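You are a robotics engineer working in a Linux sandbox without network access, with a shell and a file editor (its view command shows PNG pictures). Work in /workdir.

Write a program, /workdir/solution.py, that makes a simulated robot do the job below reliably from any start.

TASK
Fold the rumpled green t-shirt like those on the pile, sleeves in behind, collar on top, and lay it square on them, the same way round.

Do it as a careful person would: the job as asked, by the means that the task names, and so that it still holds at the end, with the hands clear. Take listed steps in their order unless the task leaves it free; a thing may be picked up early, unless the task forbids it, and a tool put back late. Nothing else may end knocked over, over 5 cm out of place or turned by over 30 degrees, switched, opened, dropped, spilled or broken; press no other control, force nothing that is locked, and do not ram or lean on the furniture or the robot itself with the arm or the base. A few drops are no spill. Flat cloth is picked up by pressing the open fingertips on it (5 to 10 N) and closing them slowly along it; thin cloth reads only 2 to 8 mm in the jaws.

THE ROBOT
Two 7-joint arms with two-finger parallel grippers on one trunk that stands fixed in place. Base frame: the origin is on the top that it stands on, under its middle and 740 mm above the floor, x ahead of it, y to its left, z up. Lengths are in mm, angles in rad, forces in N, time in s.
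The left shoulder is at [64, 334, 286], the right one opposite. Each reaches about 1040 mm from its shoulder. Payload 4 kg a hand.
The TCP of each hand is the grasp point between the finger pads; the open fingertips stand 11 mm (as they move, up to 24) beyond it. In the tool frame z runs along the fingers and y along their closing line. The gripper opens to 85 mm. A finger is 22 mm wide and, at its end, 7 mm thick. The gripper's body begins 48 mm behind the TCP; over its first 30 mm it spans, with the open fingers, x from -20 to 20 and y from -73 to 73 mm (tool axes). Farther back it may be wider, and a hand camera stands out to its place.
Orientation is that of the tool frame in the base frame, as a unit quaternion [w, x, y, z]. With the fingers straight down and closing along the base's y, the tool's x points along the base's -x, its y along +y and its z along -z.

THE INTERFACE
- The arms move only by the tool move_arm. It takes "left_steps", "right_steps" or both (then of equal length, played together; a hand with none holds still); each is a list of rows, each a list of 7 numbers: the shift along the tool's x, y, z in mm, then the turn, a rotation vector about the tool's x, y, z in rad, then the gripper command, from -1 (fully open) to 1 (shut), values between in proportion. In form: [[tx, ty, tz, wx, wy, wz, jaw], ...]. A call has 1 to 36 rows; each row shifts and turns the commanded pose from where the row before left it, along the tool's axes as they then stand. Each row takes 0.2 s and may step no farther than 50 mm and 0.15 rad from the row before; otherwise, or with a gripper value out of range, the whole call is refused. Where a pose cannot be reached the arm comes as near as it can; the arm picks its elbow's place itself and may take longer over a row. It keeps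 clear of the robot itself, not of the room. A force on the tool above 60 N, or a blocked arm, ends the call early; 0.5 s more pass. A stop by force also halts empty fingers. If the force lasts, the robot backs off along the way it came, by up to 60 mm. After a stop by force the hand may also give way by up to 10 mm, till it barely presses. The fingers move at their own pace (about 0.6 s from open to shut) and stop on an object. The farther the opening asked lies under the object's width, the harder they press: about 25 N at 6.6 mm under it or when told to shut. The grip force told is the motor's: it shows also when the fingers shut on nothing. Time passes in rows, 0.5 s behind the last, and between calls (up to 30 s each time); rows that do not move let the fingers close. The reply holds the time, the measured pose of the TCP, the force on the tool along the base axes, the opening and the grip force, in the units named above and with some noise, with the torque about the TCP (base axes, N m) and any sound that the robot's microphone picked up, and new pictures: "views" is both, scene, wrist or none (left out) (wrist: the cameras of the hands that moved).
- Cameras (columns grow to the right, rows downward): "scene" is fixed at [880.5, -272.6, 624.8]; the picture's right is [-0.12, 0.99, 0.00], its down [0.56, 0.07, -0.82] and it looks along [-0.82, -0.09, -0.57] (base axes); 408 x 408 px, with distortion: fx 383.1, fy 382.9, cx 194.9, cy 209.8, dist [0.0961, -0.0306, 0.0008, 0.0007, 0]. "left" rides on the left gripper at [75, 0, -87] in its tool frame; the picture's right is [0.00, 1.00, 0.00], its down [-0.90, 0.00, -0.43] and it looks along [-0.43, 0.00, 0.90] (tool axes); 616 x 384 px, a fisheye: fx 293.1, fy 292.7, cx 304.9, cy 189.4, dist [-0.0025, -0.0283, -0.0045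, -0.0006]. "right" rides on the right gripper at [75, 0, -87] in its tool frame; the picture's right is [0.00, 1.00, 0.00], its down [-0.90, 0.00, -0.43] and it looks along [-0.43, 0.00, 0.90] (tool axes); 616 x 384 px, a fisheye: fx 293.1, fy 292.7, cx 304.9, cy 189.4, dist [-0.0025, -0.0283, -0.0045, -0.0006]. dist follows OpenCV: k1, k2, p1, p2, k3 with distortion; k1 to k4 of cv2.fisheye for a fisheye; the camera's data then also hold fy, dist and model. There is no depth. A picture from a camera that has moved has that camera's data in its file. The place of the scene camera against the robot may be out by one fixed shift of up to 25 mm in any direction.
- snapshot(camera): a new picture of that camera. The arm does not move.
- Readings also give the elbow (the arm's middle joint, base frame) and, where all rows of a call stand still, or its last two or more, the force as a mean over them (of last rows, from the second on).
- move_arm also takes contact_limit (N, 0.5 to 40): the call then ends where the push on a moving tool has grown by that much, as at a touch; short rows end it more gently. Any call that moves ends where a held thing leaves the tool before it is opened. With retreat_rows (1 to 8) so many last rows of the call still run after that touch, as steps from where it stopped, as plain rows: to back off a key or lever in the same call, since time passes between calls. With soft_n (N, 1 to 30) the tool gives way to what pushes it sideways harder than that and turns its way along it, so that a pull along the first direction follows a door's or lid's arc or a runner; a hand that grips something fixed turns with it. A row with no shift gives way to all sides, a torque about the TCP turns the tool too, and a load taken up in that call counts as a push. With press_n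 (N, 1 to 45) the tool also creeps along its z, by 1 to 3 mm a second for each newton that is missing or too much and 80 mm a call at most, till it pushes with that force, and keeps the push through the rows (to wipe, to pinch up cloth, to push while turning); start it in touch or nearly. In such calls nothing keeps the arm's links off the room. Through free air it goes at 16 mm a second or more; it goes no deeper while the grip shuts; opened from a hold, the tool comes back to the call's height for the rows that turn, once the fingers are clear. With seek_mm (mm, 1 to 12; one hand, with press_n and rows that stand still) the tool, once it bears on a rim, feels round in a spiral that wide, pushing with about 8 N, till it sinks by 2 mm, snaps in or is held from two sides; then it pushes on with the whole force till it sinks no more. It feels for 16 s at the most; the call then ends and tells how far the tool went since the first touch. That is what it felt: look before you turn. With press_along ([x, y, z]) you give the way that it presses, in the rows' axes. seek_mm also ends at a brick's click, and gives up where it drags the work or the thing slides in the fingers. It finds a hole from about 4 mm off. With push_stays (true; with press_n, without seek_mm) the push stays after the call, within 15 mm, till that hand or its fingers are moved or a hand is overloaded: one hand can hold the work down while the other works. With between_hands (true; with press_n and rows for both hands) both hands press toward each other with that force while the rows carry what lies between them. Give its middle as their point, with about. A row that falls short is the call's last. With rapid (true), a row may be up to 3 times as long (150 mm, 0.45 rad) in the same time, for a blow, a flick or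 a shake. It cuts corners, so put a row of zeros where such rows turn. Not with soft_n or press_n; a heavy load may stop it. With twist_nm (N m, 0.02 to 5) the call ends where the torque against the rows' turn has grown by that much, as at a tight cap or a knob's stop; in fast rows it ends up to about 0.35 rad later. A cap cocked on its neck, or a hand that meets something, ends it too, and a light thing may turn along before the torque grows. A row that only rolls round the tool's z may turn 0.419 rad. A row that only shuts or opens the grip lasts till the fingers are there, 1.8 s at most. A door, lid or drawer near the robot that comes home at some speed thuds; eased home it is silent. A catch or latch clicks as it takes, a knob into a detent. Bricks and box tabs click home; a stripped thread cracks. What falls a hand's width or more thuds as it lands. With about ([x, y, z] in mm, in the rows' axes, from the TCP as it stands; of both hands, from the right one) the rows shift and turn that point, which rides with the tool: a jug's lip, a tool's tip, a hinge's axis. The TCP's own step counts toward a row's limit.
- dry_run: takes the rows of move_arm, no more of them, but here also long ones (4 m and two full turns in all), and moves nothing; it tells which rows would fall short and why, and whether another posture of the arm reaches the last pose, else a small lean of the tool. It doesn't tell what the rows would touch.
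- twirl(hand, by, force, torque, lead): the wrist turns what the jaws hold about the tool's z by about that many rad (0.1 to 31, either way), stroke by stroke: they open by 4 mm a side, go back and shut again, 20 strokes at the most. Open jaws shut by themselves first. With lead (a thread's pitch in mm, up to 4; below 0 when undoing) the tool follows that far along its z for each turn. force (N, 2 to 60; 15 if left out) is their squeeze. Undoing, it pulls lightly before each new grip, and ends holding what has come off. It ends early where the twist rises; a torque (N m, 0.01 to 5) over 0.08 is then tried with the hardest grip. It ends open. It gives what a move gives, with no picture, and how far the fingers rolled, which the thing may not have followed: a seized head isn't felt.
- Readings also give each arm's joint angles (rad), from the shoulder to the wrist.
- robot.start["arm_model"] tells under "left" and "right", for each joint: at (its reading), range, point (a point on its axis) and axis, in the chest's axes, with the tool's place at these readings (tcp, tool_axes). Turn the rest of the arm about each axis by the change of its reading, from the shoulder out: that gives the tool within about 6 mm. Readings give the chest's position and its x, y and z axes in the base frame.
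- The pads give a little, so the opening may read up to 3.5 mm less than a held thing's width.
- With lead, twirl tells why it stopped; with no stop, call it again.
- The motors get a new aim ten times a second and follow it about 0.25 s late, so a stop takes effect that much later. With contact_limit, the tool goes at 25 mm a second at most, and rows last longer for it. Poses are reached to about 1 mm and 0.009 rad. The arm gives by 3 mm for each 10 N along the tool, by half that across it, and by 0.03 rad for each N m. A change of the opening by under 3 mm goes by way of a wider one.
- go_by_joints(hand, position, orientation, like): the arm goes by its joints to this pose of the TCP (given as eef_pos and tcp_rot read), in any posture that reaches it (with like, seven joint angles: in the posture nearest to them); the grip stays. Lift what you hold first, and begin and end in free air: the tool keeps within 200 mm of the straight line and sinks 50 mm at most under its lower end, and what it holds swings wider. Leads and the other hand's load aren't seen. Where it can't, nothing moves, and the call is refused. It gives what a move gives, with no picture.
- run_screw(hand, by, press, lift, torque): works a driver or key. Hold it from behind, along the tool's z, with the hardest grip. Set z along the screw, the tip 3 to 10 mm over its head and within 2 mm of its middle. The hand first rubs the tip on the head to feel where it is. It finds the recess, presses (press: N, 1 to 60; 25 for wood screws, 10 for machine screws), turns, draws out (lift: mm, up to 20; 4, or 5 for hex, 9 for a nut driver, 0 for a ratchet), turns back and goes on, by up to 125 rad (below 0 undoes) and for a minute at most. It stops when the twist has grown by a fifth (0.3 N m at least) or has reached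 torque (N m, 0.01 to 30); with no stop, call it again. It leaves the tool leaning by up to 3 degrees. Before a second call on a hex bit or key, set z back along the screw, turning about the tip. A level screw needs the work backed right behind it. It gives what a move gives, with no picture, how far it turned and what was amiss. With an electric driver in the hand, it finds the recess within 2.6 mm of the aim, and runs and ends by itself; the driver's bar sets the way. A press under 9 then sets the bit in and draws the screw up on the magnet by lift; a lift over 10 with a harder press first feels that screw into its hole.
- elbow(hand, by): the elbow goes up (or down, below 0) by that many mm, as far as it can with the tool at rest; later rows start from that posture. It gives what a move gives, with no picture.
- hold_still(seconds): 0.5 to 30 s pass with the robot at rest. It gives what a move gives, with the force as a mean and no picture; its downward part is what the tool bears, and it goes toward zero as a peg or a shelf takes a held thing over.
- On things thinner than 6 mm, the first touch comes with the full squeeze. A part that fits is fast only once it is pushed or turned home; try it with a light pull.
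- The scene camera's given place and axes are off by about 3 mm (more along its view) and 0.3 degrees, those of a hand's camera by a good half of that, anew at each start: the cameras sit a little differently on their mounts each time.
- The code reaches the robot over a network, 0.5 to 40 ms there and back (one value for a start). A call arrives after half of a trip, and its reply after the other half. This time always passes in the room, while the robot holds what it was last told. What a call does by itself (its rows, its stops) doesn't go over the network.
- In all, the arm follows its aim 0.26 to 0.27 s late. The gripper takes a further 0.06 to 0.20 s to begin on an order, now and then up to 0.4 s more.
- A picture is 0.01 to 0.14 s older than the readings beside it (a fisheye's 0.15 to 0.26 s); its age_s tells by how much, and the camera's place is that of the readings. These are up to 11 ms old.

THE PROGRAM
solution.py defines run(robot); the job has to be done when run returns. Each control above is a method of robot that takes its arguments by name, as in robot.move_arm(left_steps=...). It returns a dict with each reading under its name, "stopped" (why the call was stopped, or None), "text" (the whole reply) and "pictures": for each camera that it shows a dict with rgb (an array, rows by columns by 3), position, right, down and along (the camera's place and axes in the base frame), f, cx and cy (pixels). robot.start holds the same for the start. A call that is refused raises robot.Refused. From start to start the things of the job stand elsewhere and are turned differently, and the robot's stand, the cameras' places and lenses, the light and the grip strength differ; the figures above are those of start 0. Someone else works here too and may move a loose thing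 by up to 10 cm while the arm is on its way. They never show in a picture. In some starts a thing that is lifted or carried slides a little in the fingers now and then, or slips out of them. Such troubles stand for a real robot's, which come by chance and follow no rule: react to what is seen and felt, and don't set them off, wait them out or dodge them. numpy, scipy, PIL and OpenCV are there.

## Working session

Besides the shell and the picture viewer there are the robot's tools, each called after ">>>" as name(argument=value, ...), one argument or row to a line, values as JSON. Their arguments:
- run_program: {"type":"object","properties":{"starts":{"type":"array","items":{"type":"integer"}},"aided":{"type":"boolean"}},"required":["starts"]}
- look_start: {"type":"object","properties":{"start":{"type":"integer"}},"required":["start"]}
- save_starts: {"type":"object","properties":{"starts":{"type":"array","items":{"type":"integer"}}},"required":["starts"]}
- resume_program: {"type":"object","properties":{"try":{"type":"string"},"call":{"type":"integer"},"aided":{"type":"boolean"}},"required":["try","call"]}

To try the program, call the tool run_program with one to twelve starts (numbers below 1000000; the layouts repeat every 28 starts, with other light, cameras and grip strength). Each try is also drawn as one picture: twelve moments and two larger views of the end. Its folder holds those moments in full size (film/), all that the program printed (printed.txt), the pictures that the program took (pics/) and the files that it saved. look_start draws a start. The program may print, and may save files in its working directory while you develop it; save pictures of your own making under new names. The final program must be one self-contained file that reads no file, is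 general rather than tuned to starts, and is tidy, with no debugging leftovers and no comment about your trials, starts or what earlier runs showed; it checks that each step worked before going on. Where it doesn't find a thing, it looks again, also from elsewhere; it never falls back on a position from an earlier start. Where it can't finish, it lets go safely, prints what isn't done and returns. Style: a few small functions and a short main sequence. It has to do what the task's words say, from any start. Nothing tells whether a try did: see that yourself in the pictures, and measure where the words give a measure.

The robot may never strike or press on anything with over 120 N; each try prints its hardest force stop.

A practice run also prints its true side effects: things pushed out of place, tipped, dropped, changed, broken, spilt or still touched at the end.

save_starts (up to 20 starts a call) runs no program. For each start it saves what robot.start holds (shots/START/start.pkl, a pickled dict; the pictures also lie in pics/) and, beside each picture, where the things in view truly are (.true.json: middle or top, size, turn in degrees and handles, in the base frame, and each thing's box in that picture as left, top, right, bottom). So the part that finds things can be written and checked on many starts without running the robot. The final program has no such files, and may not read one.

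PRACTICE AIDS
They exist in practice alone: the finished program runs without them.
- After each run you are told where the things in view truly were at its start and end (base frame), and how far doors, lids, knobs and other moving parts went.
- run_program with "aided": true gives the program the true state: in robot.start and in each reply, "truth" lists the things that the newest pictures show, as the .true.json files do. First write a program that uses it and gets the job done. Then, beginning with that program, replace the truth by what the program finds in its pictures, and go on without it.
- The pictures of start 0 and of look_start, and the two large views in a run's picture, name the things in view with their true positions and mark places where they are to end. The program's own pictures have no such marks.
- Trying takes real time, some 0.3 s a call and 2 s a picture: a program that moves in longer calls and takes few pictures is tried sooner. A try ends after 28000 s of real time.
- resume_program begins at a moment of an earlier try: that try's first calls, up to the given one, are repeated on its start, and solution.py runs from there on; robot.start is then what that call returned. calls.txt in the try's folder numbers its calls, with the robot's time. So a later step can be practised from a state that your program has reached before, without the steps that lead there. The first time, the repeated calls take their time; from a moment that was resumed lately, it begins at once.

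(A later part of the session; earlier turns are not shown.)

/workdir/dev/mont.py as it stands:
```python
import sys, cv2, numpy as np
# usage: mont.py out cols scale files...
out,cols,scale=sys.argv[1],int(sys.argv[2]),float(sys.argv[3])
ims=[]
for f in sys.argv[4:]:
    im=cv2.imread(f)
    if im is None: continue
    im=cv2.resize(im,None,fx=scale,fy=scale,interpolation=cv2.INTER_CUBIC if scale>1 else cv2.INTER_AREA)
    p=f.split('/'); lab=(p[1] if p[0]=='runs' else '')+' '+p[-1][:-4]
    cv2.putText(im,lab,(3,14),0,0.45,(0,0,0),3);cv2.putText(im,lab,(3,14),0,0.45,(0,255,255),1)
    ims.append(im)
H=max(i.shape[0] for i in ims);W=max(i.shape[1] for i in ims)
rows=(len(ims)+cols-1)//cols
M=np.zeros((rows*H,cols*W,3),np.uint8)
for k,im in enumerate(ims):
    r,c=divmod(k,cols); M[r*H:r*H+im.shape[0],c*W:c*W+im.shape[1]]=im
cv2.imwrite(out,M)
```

>>> run_program(
  starts=[12,13,16,5],
)

```text
start 12: the program ran to its end; ended at 327 s after 108 calls; force stops 0; side effects: none; picture: runs/021_start12/film.png
truly, at the start (base frame, mm): green t-shirt middle [280.0, -474.0, 26.0]; folded green t-shirt middle [276.0, 144.0, 31.0], turned 65.0 degrees
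truly, at the end (base frame, mm): green t-shirt middle [217.0, -274.0, 8.0]; folded green t-shirt middle [276.0, 144.0, 31.0], turned 65.0 degrees; folded green t-shirt middle [267.0, 140.0, 10.0], turned 62.0 degrees
[call 4] v01_pile.png pile [287.6 140.2] out -26.6 [196.8 226.3]
[call 7 t21] v02_shirt0.png area 34072 miss 17.1 side 18.5 hem 40.0 angle 1 origin [ -35.  -371.4] face_up False print 0
  -> drag_out
   pinch [call 11] right [ 185.4 -434.1] w2.4
[call 18 t52] v03_shirt0.png area 72232 miss 14.1 side 19.8 hem 40.0 angle 194 origin [ 669.  -193.5] face_up False print 0
  -> open_out
   pinch [call 22] left [315.2 -96.2] w2.7 right [ 459.9 -428.1] w4.0
[call 30 t88] v04_shirt0.png area 81736 miss 14.0 side 5.0 hem 40.0 angle 41 origin [  31.1 -432.3] face_up True print 984
  -> turn_over
   pinch [call 34] left [ 414. -286.] w4.4 right [ 203.5 -479.8] w4.5
[call 42 t125] v05_shirt0.png area 106816 miss 13.4 side 16.5 hem 40.0 angle 78 origin [ 214.9 -529.9] face_up False print 0
  -> drag_out
   pinch [call 46] right [ 155.9 -140.1] w4.8
[call 53 t158] v06_shirt0.png area 62884 miss 15.5 side 24.5 hem 40.0 angle 7 origin [  34.6 -319.5] face_up False print 0
  -> open_out
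   pinch [call 57] left [321.  -85.4] w4.1 right [ 368.7 -473.9] w3.1
[call 65 t195] v07_shirt0.png area 75056 miss 14.9 side 24.2 hem 40.0 angle 31 origin [ -24.2 -418.4] face_up False print 0
  -> drag_out
   pinch [call 69] right [154.  -72.5] w4.9
[call 76 t229] v08_shirt0.png area 64824 miss 15.1 side 27.2 hem 40.0 angle 15 origin [  53.3 -362. ] face_up False print 0
  -> open_out
   pinch [call 80] left [316.7 -85.2] w5.1 right [ 423.2 -479.4] w5.3
[call 88 t266] v09_shirt0.png area 78520 miss 14.5 side 22.7 hem 40.0 angle 32 origin [ -16.3 -416.1] face_up False print 0
  -> drag_out
   pinch [call 92] right [144.6 -66.3] w4.3
[call 99 t301] v10_shirt0.png area 51976 miss 16.0 side 22.5 hem 25.9 angle 265 origin [443.6 -72. ] face_up False print 0
  -> open_out
   pinch [call 103] left [321. -90.] w5.1 right [ 398.6 -482.6] w4.5

start 13: the program ran to its end; ended at 353 s after 115 calls; force stops 0; side effects: none; picture: runs/021_start13/film.png
truly, at the start (base frame, mm): green t-shirt middle [269.0, -294.0, 26.0]; folded green t-shirt middle [253.0, 136.0, 31.0], turned 87.0 degrees; folded green t-shirt middle [243.0, 136.0, 10.0], turned 84.0 degrees
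truly, at the end (base frame, mm): green t-shirt middle [233.0, 139.0, 58.0]; folded green t-shirt middle [253.0, 136.0, 31.0], turned 87.0 degrees
[call 4] v01_pile.png pile [264.2 132.1] out -3.5 [202.1 215.7]
[call 7 t20] v02_shirt0.png area 35448 miss 16.8 side 28.4 hem 20.9 angle 269 origin [ 337.2 -186. ] face_up False print 0
  -> drag_out
   pinch [call 11] right [ 212.2 -208.8] w5.3
[call 18 t50] v03_shirt0.png area 53244 miss 16.4 side 21.9 hem 25.7 angle 86 origin [ 260.4 -451.2] face_up False print 0
  -> open_out
   pinch [call 22] left [320.5 -67.8] w6.2 right [ 389.3 -425.8] w7.9
[call 30 t87] v04_shirt0.png area 54008 miss 15.8 side 35.8 hem 37.8 angle 300 origin [ 25.1 -91. ] face_up False print 0
  -> drag_out
   pinch [call 34] right [138.5 -60.2] w5.5
[call 41 t119] v05_shirt0.png area 56220 miss 15.2 side 17.0 hem 18.8 angle 130 origin [ 371.  -438.9] face_up False print 0
  -> open_out
   pinch [call 45] left [312.9 -69.9] w4.2 right [ 289.1 -474.7] w7.1
[call 53 t156] v06_shirt0.png area 101516 miss 10.4 side 2.7 hem 34.4 angle 44 origin [  56.  -421.3] face_up True print 4288
  -> turn_over
   pinch [call 57] left [ 430. -254.] w3.4 right [ 188.1 -477.2] w4.2
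[call 65 t193] v07_shirt0.png area 119188 miss 12.2 side 7.9 hem 4.7 angle 73 origin [ 186.9 -444.5] face_up False print 0
  -> turn_over
   pinch [call 69] left [ 424. -128.] w3.2 right [ 316.2 -450. ] w2.6
[call 77 t232] v08_shirt0.png area 139504 miss 6.1 side 3.8 hem 4.1 angle 84 origin [ 248.4 -479.8] face_up True print 4568
  -> fold_near_side
   pinch [call 81] left [382.7 -87.2] w3.1 right [ 346.7 -453.9] w6.5
[call 89 t268] v09_shirt1.png area 107972 miss 5.8 side 2.7 hem 4.7 angle 87 origin [ 226.3 -494.5] face_up False print 0
  -> fold_far_side
   pinch [call 93] left [ 440.9 -173.9] w3.1 right [ 354.6 -483.9] w3.9
[call 99 t302] v10_shirt2.png area 74984 miss 4.4 side 3.0 hem 4.7 angle 92 origin [ 244.  -493.9] face_up False print 0
  -> lay_on_pile
[call 102] v11_pile.png pile [264.2 137.7] out -2.5 [178.4 216.6]
   pinch [call 106] left [ 155.4 -122.1] w4.1 right [ 301.3 -117.7] w6.4
[call 115] v12_pile.png pile [236.  139.2] out -3.4 [181.7 273.4]

start 16: the program ran to its end; ended at 332 s after 107 calls; force stops 0; side effects: none; picture: runs/021_start16/film.png
truly, at the start (base frame, mm): green t-shirt middle [261.0, -474.0, 26.0]; folded green t-shirt middle [243.0, 130.0, 31.0], turned 104.0 degrees; folded green t-shirt middle [233.0, 118.0, 10.0], turned 102.0 degrees
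truly, at the end (base frame, mm): green t-shirt middle [328.0, -304.0, 9.0]; folded green t-shirt middle [243.0, 130.0, 31.0], turned 104.0 degrees; folded green t-shirt middle [233.0, 118.0, 10.0], turned 102.0 degrees
[call 4] v01_pile.png pile [258.1 127.1] out 13.9 [218.4 203.4]
[call 7 t20] v02_shirt0.png area 36284 miss 17.0 side 40.0 hem 40.0 angle 83 origin [ 312.5 -793.2] face_up False print 0
  -> drag_out
   pinch [call 11] right [ 157.5 -436. ] w1.8
[call 18 t52] v03_shirt0.png area 58512 miss 15.9 side 17.9 hem 40.0 angle 8 origin [  48.9 -327.6] face_up False print 0
  -> open_out
   pinch [call 22] left [321.7 -99.9] w3.8 right [ 407.6 -478. ] w3.9
[call 30 t88] v04_shirt0.png area 109652 miss 11.3 side 25.3 hem 3.1 angle 189 origin [ 432.1 -235.3] face_up False print 0
  -> drag_out
   pinch [call 34] right [140.5 -86.5] w5.7
[call 41 t124] v05_shirt0.png area 57548 miss 15.8 side 40.0 hem 33.0 angle 103 origin [ 444.3 -461.5] face_up False print 0
  -> open_out
   pinch [call 45] left [313.9 -78.2] w4.9 right [ 318.6 -460.1] w2.5
[call 53 t161] v06_shirt0.png area 115656 miss 11.6 side 26.4 hem 2.9 angle 193 origin [ 452.7 -223.5] face_up False print 0
  -> drag_out
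   pinch [call 57] right [141.2 -82.9] w3.0
[call 64 t196] v07_shirt0.png area 67564 miss 15.0 side 23.5 hem 40.0 angle 179 origin [ 650.5 -289.2] face_up False print 0
  -> open_out
   pinch [call 68] left [312.3 -91.2] w2.9 right [ 304.7 -475.6] w2.7
[call 76 t233] v08_shirt0.png area 117636 miss 11.7 side 26.2 hem 2.6 angle 189 origin [ 461.7 -235.5] face_up False print 0
  -> drag_out
   pinch [call 80] right [148.6 -80.1] w3.0
[call 87 t268] v09_shirt0.png area 63756 miss 15.3 side 15.9 hem 16.2 angle 119 origin [ 343.3 -474.6] face_up False print 0
  -> open_out
   pinch [call 91] left [309.7 -88. ] w3.0 right [ 331.1 -446.5] w6.1
[call 99 t306] v10_shirt0.png area 104796 miss 12.4 side 23.8 hem 3.2 angle 181 origin [ 427.1 -283.9] face_up False print 0
  -> drag_out
   pinch [call 103] right [149.2 -88.6] w2.3

start 5: the program ran to its end; ended at 286 s after 92 calls; force stops 0; side effects: none; picture: runs/021_start5/film.png
truly, at the start (base frame, mm): green t-shirt middle [291.0, -92.0, 26.0]
truly, at the end (base frame, mm): green t-shirt middle [266.0, 420.0, 58.0]; folded green t-shirt middle [275.0, 420.0, 31.0], turned 101.0 degrees; folded green t-shirt middle [264.0, 408.0, 10.0], turned 98.0 degrees
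[call 4] v01_pile.png pile [285.5 416.1] out 11.0 [213.6 182.4]
[call 7 t20] v02_shirt0.png area 33452 miss 16.9 side 18.0 hem 40.0 angle 87 origin [ 169.9 -412.7] face_up False print 0
  -> drag_out
   pinch [call 11] right [230.5 -10.5] w4.3
[call 18 t51] v03_shirt0.png area 64164 miss 15.7 side 33.3 hem 40.0 angle 11 origin [ 31.6 -85.2] face_up False print 0
  -> open_out
   pinch [call 22] left [316.6 220. ] w4.6 right [ 393.3 -148.1] w4.9
[call 30 t88] v04_shirt0.png area 92728 miss 11.3 side 5.1 hem 40.0 angle 41 origin [  39.5 -196.6] face_up False print 720
  -> turn_over
   pinch [call 34] left [420. -50.] w5.3 right [ 201.8 -246.3] w2.6
[call 42 t126] v05_shirt0.png area 112932 miss 13.3 side 6.2 hem 30.6 angle 71 origin [ 156.6 -274.7] face_up False print 0
  -> turn_over
   pinch [call 46] left [412.  46.] w3.1 right [ 280.8 -251.8] w3.3
[call 54 t164] v06_shirt0.png area 136284 miss 6.9 side 4.3 hem 5.5 angle 85 origin [ 255.1 -275.6] face_up True print 4436
  -> fold_near_side
   pinch [call 58] left [379.5 120.6] w5.3 right [ 348.6 -244.3] w4.0
[call 66 t200] v07_shirt1.png area 108704 miss 7.2 side 5.0 hem 6.8 angle 87 origin [ 240.  -378.2] face_up False print 0
  -> fold_far_side
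   pinch [call 70] left [444.2 -68.8] w3.2 right [ 363.1 -365.8] w3.5
[call 76 t234] v08_shirt2.png area 77400 miss 4.6 side 2.9 hem 5.4 angle 91 origin [ 259.8 -375.3] face_up False print 0
  -> lay_on_pile
[call 79] v09_pile.png pile [286.5 420.2] out 10.1 [213.9 178.8]
   pinch [call 83] left [178.2  -3.1] w7.4 right [324.1  -0.9] w4.3
[call 92] v10_pile.png pile [266.9 419.3] out 8.7 [252.9 188.5]
```

```bash
cd /workdir; python3 dev/mont.py /tmp/m.png 3 0.62 runs/021_start13/v*.png; python3 dev/mont.py /tmp/m1.png 3 0.62 $(ls runs/021_start5/v*.png | tail -9); ls runs/021_start13/pics/*.png | tail -30
```

```text
runs/021_start13/pics/127_left.png
runs/021_start13/pics/127_right.png
runs/021_start13/pics/131_left.png
runs/021_start13/pics/131_right.png
runs/021_start13/pics/134_left.png
runs/021_start13/pics/134_right.png
runs/021_start13/pics/134_scene.png
runs/021_start13/pics/135_left.png
runs/021_start13/pics/135_right.png
runs/021_start13/pics/135_scene.png
runs/021_start13/pics/136_left.png
runs/021_start13/pics/136_right.png
runs/021_start13/pics/136_scene.png
runs/021_start13/pics/137_left.png
runs/021_start13/pics/137_right.png
runs/021_start13/pics/137_scene.png
runs/021_start13/pics/138_left.png
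runs/021_start13/pics/138_right.png
runs/021_start13/pics/138_scene.png
runs/021_start13/pics/139_left.png
runs/021_start13/pics/139_right.png
runs/021_start13/pics/139_scene.png
runs/021_start13/pics/140_left.png
runs/021_start13/pics/140_right.png
runs/021_start13/pics/140_scene.png
runs/021_start13/pics/141_left.png
runs/021_start13/pics/141_right.png
runs/021_start13/pics/141_scene.png
runs/021_start13/pics/144_left.png
runs/021_start13/pics/144_right.png
```

View /tmp/m.png

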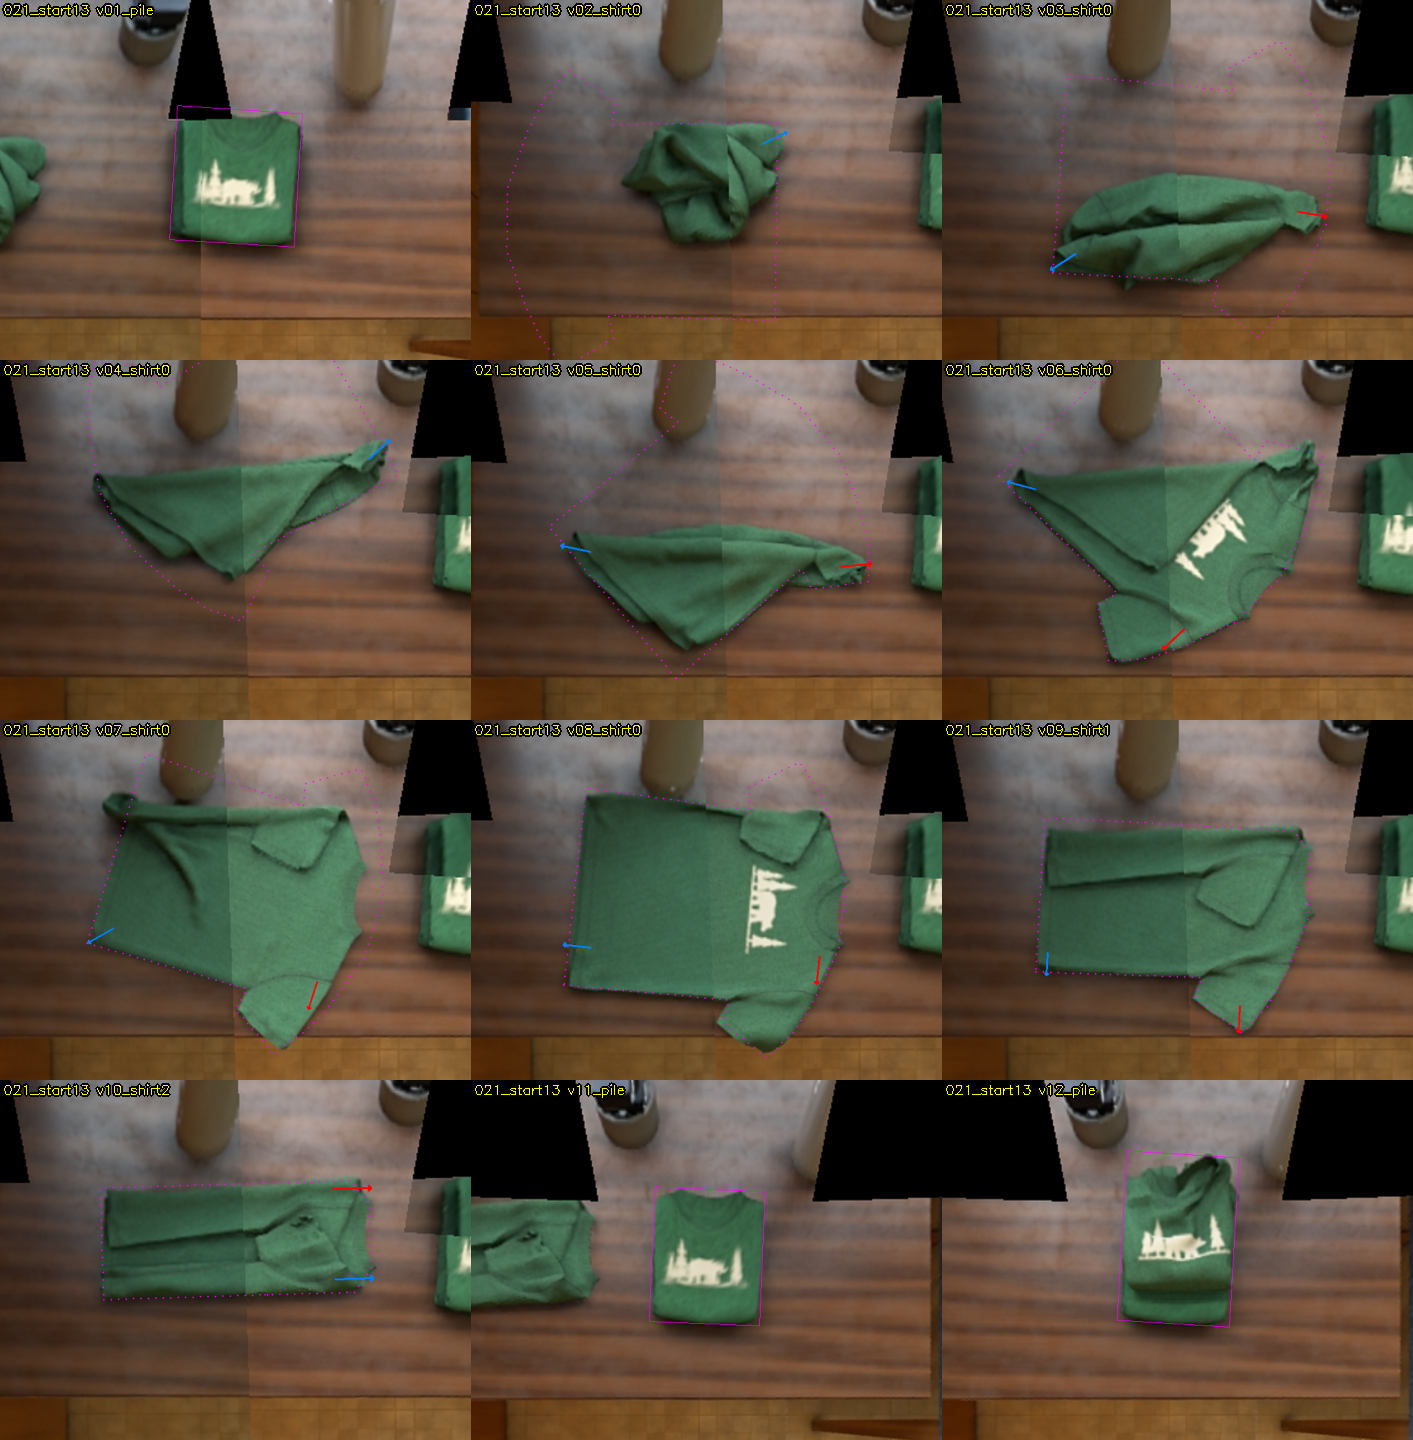

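View /tmp/m1.png

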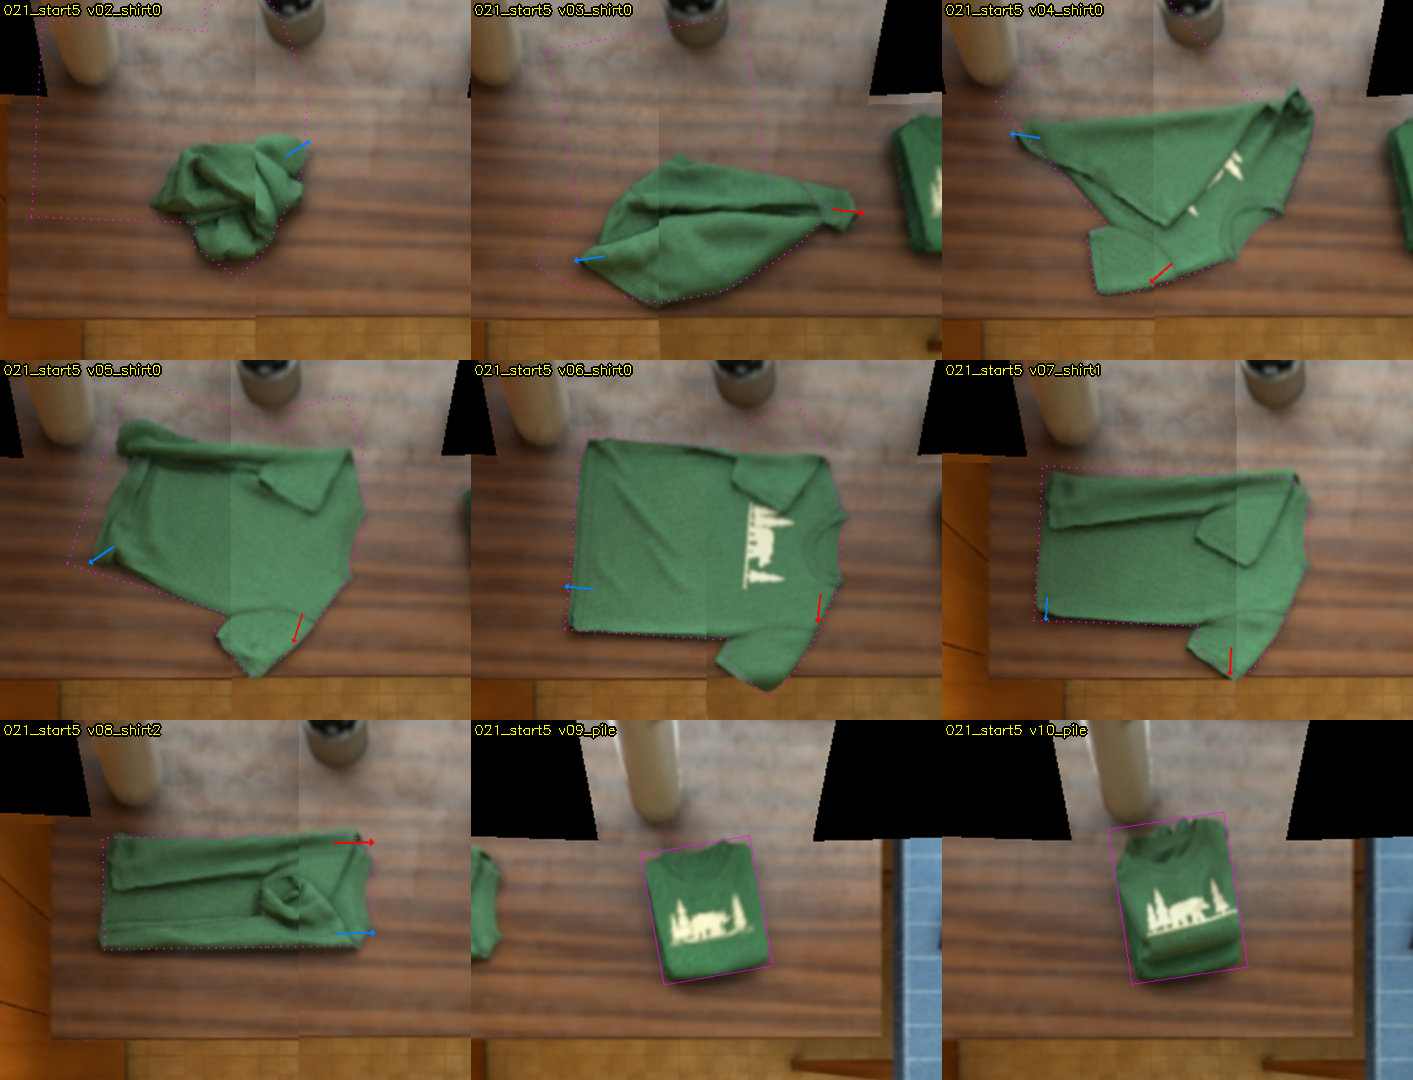

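View /workdir/runs/021_start13/film.png

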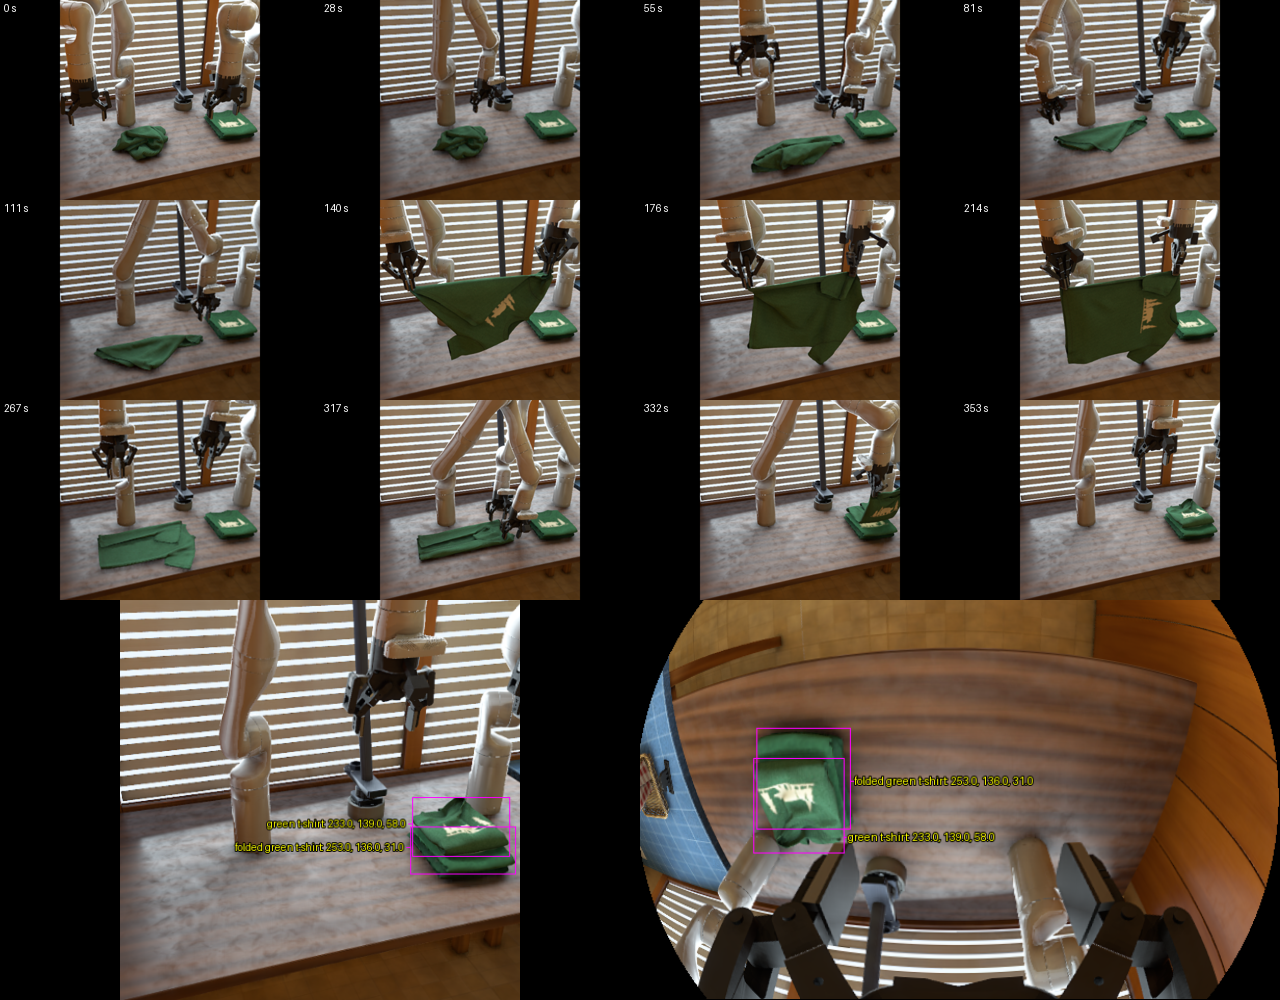

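```bash
cd /workdir; python3 dev/mont.py /tmp/m.png 3 0.8 $(for n in 134 135 136 137 138 139 140 141; do for c in left right scene; do echo runs/021_start13/pics/${n}_$c.png; done; done | head -12);  python3 dev/mont.py /tmp/m1.png 3 0.8 $(for n in 138 139 140 141; do for c in left right scene; do echo runs/021_start13/pics/${n}_$c.png; done; done); tail -12 runs/021_start13/moves.txt; tail -12 runs/021_start5/moves.txt
```

```text
104 go_by 0 rt3 t316.1  r [303 -83 134] w85.2 F[ 0.2 -0.7  0.7] q[ 0.8  0.5 -0.   1.9  0.   1.  -0.8] e[ 198 -205  662]
105 move_ 3 rt6 t317.2  l [151 -91  36] w62.1 F[-0.1  0.3  0. ] q[ 1.5  0.6  0.   2.1  0.2  0.3 -1.6] e[ 97  82 626] r [306 -85  32] w62.1 F[0.2 0.7 0.3] q[ 0.8  0.7 -0.   2.   0.   0.7 -0.8] e[ 249 -148  617]
106 move_ 13 rt37 t320.9  l [ 153 -124   27] w4.1 F[0.1 0.9 7.3] q[ 1.5  0.7  0.1  2.   0.2  0.3 -1.6] e[ 92  64 611] r [ 307 -116   28] w6.4 F[-0.4  2.2  6.5] q[ 0.7  0.7 -0.   2.1  0.1  0.6 -0.7] e[ 253 -164  620]
107 move_ 13 rt48 t324.2  l [256 -76 455] w4.1 F[ 0.3 -0.2 -1.1] q[ 1.2  0.3  0.   1.   0.1  1.8 -1.2] e[114 210 684] r [402 -74 455] w6.1 F[-0.1 -0.4 -0.4] q[ 0.6  0.3 -0.   1.  -0.1  1.9 -0.6] e[ 180 -261  683]
108 move_ 22 rt71 t329.3  l [176 212 463] w4.1 F[-0.1 -0.5  0.6] q[ 1.3 -0.4  0.3  1.7  0.1  1.8  0.6] e[ 13 498 668] r [171  69 463] w5.1 F[0.1 1.2 1.1] q[ 1.3  0.2  0.   1.2 -0.   1.7 -2.8] e[  82 -267  701]
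109 move_ 11 rt38 t332.2  l [378 206 255] w4.1 F[-0.2 -0.1 -0.6] q[ 1.   0.4  1.1  1.8 -0.4  1.4  1.8] e[155 200 674] r [369  59 256] w5.1 F[0.2 0.6 0.3] q[ 0.8  0.5  0.1  1.4 -0.3  1.3 -2.2] e[ 200 -182  650]
110 move_ 10 rt40 t334.8  l [210 215  91] w4.1 F[ 0.3 -1.2  1.1] q[ 1.   0.5  0.9  2.5 -0.7  0.8  2.1] e[164 172 662] r [206  67  88] w5.1 F[0.2 0.4 1.1] q[ 1.1  0.6  0.1  1.9 -0.4  0.7 -2.3] e[ 171 -133  643]
111 move_ 2 rt24 t336.2  l [210 216  91] w25.9 F[-0.2  0.4 -0.4] q[ 1.   0.5  0.9  2.5 -0.7  0.8  2.1] e[168 171 661] r [206  67  88] w26.4 F[-0.1  0.5 -0.1] q[ 1.1  0.6  0.1  1.9 -0.5  0.7 -2.3] e[ 171 -133  641]
112 move_ 4 rt32 t338.5  l [156 219 181] w25.9 F[-0.5 -0.1  0. ] q[ 1.4 -0.1  1.   2.5 -0.2  1.   1.3] e[ 64 374 703] r [145  70 176] w26.4 F[0.2 0.5 0.6] q[ 1.3  0.4  0.1  1.9 -0.4  0.8 -2.5] e[ 107 -192  679]
113 go_by 0 rt6 t345.4  r [ 444 -168  423] w26.4 F[-0.9 -0.3  0.4] q[ 0.4  0.3  0.   1.1 -0.   1.8 -0.4] e[ 193 -285  685]
114 go_by 0 rt6 t351.1  l [443 132 424] w25.9 F[ 0.1  0.8 -0.4] q[ 0.5  0.4  0.   1.  -0.1  1.9 -0.4] e[200 270 676]
115 move_ 2 rt5 t352.7  l [443 132 423] w85.1 F[ 0.   0.1 -0.4] q[ 0.5  0.4  0.   1.  -0.1  1.9 -0.4] e[200 270 676] r [ 443 -168  423] w84.7 F[-0.4  0.1  0.3] q[ 0.4  0.3  0.   1.1 -0.   1.8 -0.4] e[ 193 -285  685]
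81 go_by 0 rt3 t249.0  r [327  33 134] w85.2 F[0.5 0.1 0.3] q[ 0.9  0.6 -0.   1.5 -0.   1.1 -0.9] e[ 218 -129  619]
82 move_ 3 rt6 t250.1  l [174  33  34] w62.0 F[ 0.8  0.4 -0.1] q[ 1.4  0.5  0.2  2.4  0.3  0.  -1.6] e[ 97 117 648] r [326  33  34] w62.4 F[-0.5 -0.2 -0.4] q[ 0.9  0.8 -0.   1.6 -0.   0.9 -0.9] e[249 -91 575]
83 move_ 13 rt37 t253.3  l [176   0  27] w7.4 F[-0.1  2.9  5.8] q[ 1.4  0.6  0.1  2.4  0.3  0.  -1.6] e[103 102 639] r [325   3  28] w4.3 F[-0.7  2.2  6.8] q[ 0.9  0.8 -0.   1.7 -0.   0.8 -0.9] e[ 254 -101  583]
84 move_ 13 rt43 t256.7  l [278  41 457] w6.0 F[ 1.   0.5 -0.3] q[ 1.   0.1 -0.   1.3  0.1  1.7 -1. ] e[ 82 308 707] r [424  40 456] w4.0 F[-0.3  0.4 -0.5] q[ 0.7  0.5 -0.   0.7 -0.1  1.9 -0.7] e[ 220 -196  651]
85 move_ 28 rt74 t263.0  l [181 476 464] w4.0 F[ 0.  -1.  -0.8] q[ 0.9 -0.7  0.7  1.6  0.3  2.1  2.3] e[-97 544 614] r [207 325 460] w4.0 F[-0.4  0.4 -0.4] q[ 1.4  0.7  0.2  0.5 -0.2  1.6 -2.7] e[121 -78 618]
86 move_ 17 rt49 t267.3  l [383 512 254] w4.0 F[ 0.  -0.1  0. ] q[ 1.8 -0.6  2.   1.6  0.4  1.5  1.5] e[132 551 638] r [403 358 254] w4.0 F[-1.   0.5  0.4] q[ 1.   1.   0.1  0.4 -0.4  1.4 -2.3] e[258 -30 502]
87 move_ 10 rt38 t270.1  l [220 482  90] w4.0 F[ 1.  -0.8  1.5] q[ 1.6 -0.6  2.1  2.3  0.6  0.8  1.4] e[ 75 566 635] r [246 340  90] w3.8 F[0.7 0.3 0. ] q[ 1.2  1.1  0.1  0.7 -0.3  1.4 -2.5] e[194  27 464]
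88 move_ 2 rt24 t271.3  l [220 482  91] w26.1 F[ 0.4 -0.6  0.4] q[ 1.6 -0.6  2.1  2.3  0.6  0.8  1.4] e[ 75 566 635] r [246 340  90] w25.5 F[-0.4 -0.1  0.4] q[ 1.2  1.1  0.1  0.7 -0.3  1.4 -2.5] e[194  27 464]
89 move_ 4 rt23 t272.7  l [161 471 181] w26.1 F[-0.9 -0.4 -0.3] q[ 0.9 -0.3  1.6  2.3  0.3  1.1  1.9] e[ -1 427 689] r [186 328 182] w25.5 F[ 0.   0.2 -0.4] q[ 1.3  1.   0.1  0.7 -0.3  1.4 -2.6] e[155   2 525]
90 go_by 0 rt7 t278.9  r [442  -1 424] w25.5 F[ 0.8  0.5 -0.6] q[ 0.6  0.5 -0.   0.8 -0.1  1.9 -0.7] e[ 233 -211  650]
91 go_by 0 rt5 t284.5  l [443 417 424] w26.1 F[ 0.3 -0.4  0.4] q[-0.2  0.3  0.   1.2  0.   1.8  0.2] e[174 359 690]
92 move_ 2 rt4 t286.4  l [444 416 424] w85.1 F[-1.1  0.6 -0.1] q[-0.2  0.3  0.   1.2  0.   1.8  0.2] e[176 357 688] r [442  -1 424] w85.4 F[0.  0.3 0.9] q[ 0.6  0.5 -0.   0.8 -0.1  1.9 -0.7] e[ 233 -210  650]
```

View /tmp/m.png

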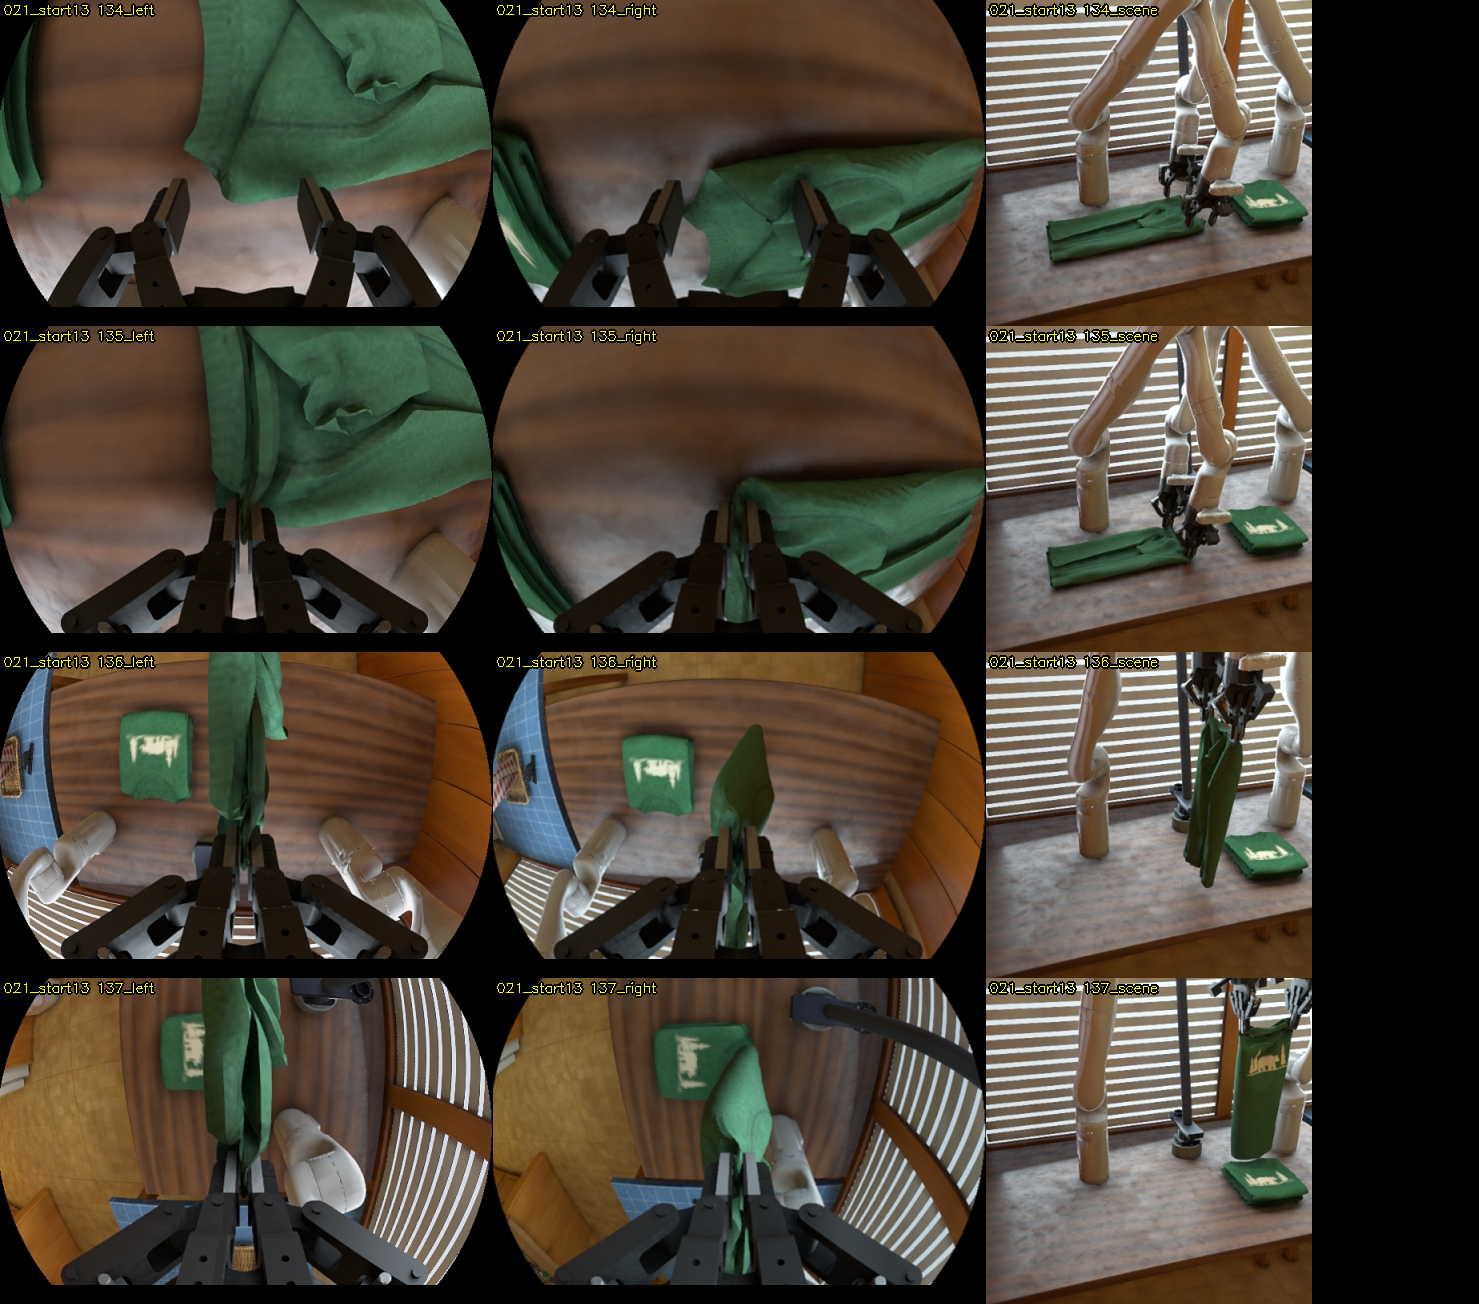

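View /tmp/m1.png

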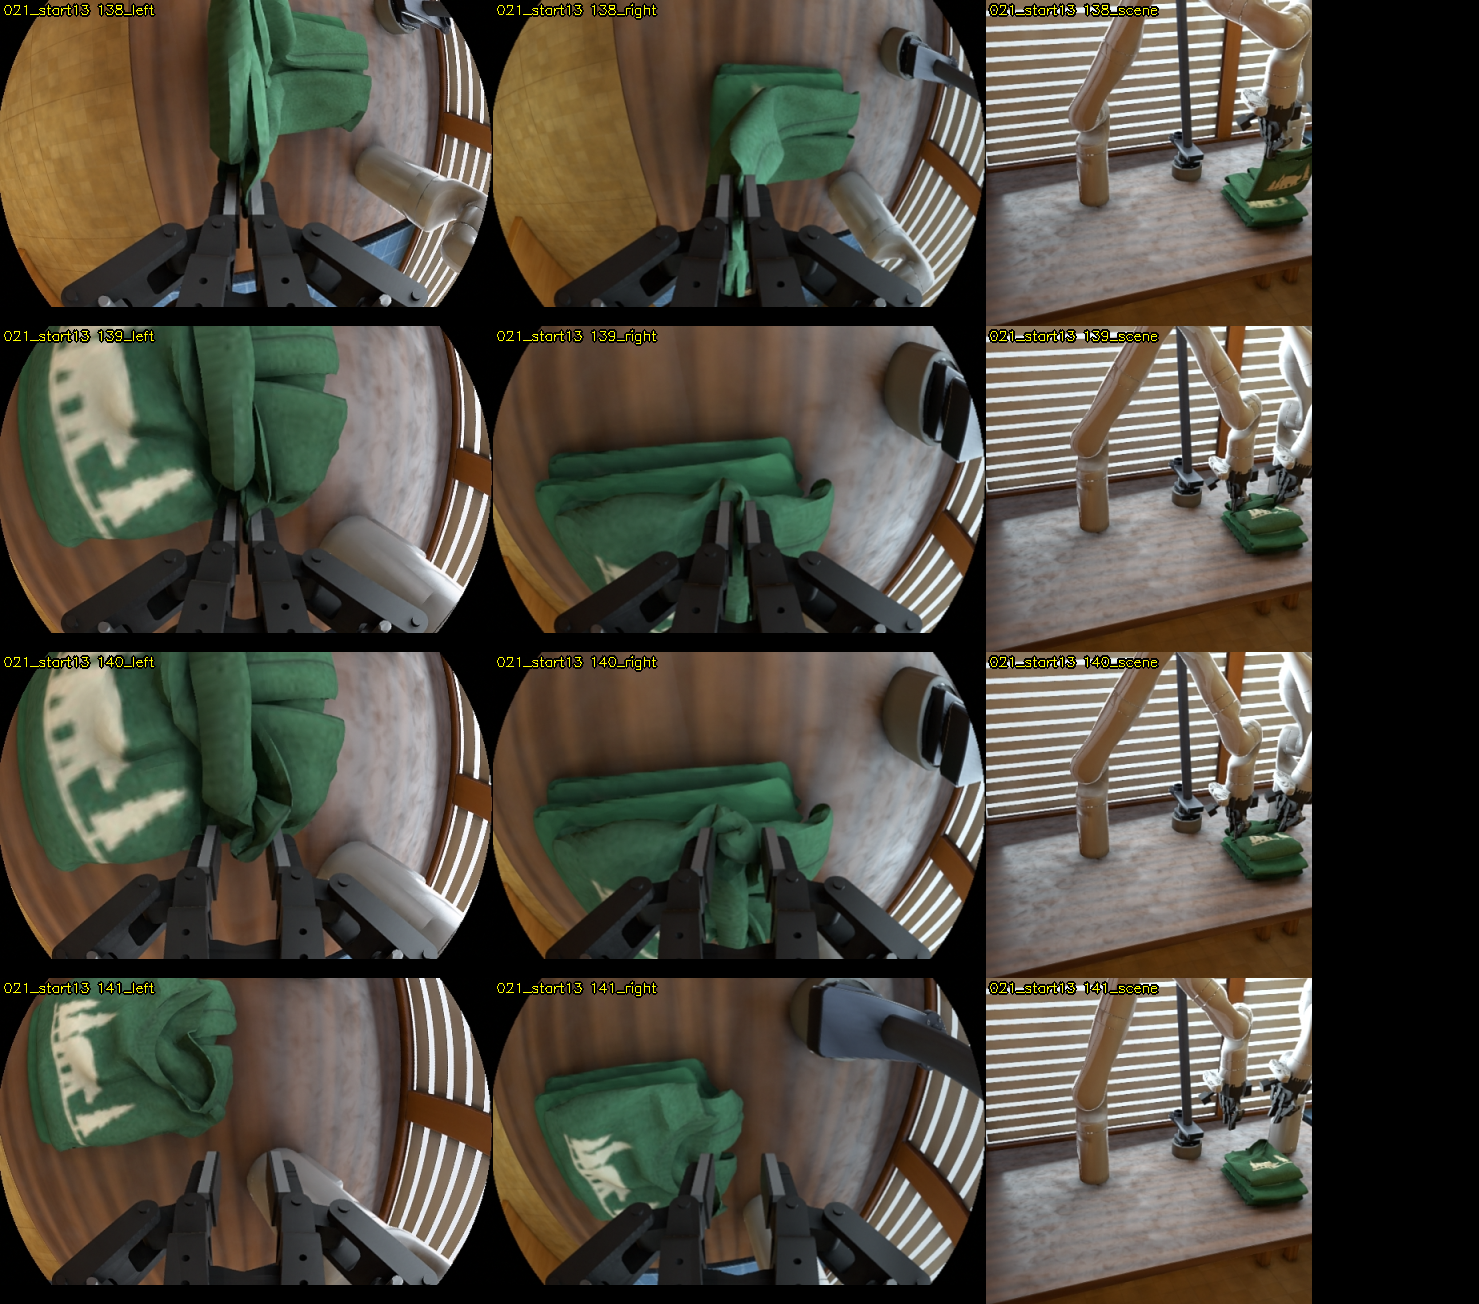

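```bash
cd /workdir; python3 dev/mont.py /tmp/m.png 3 0.62 $(ls runs/021_start12/v*.png | tail -9); python3 dev/mont.py /tmp/m1.png 3 0.62 $(ls runs/021_start16/v*.png | tail -9)
```

```text
(no output)
```

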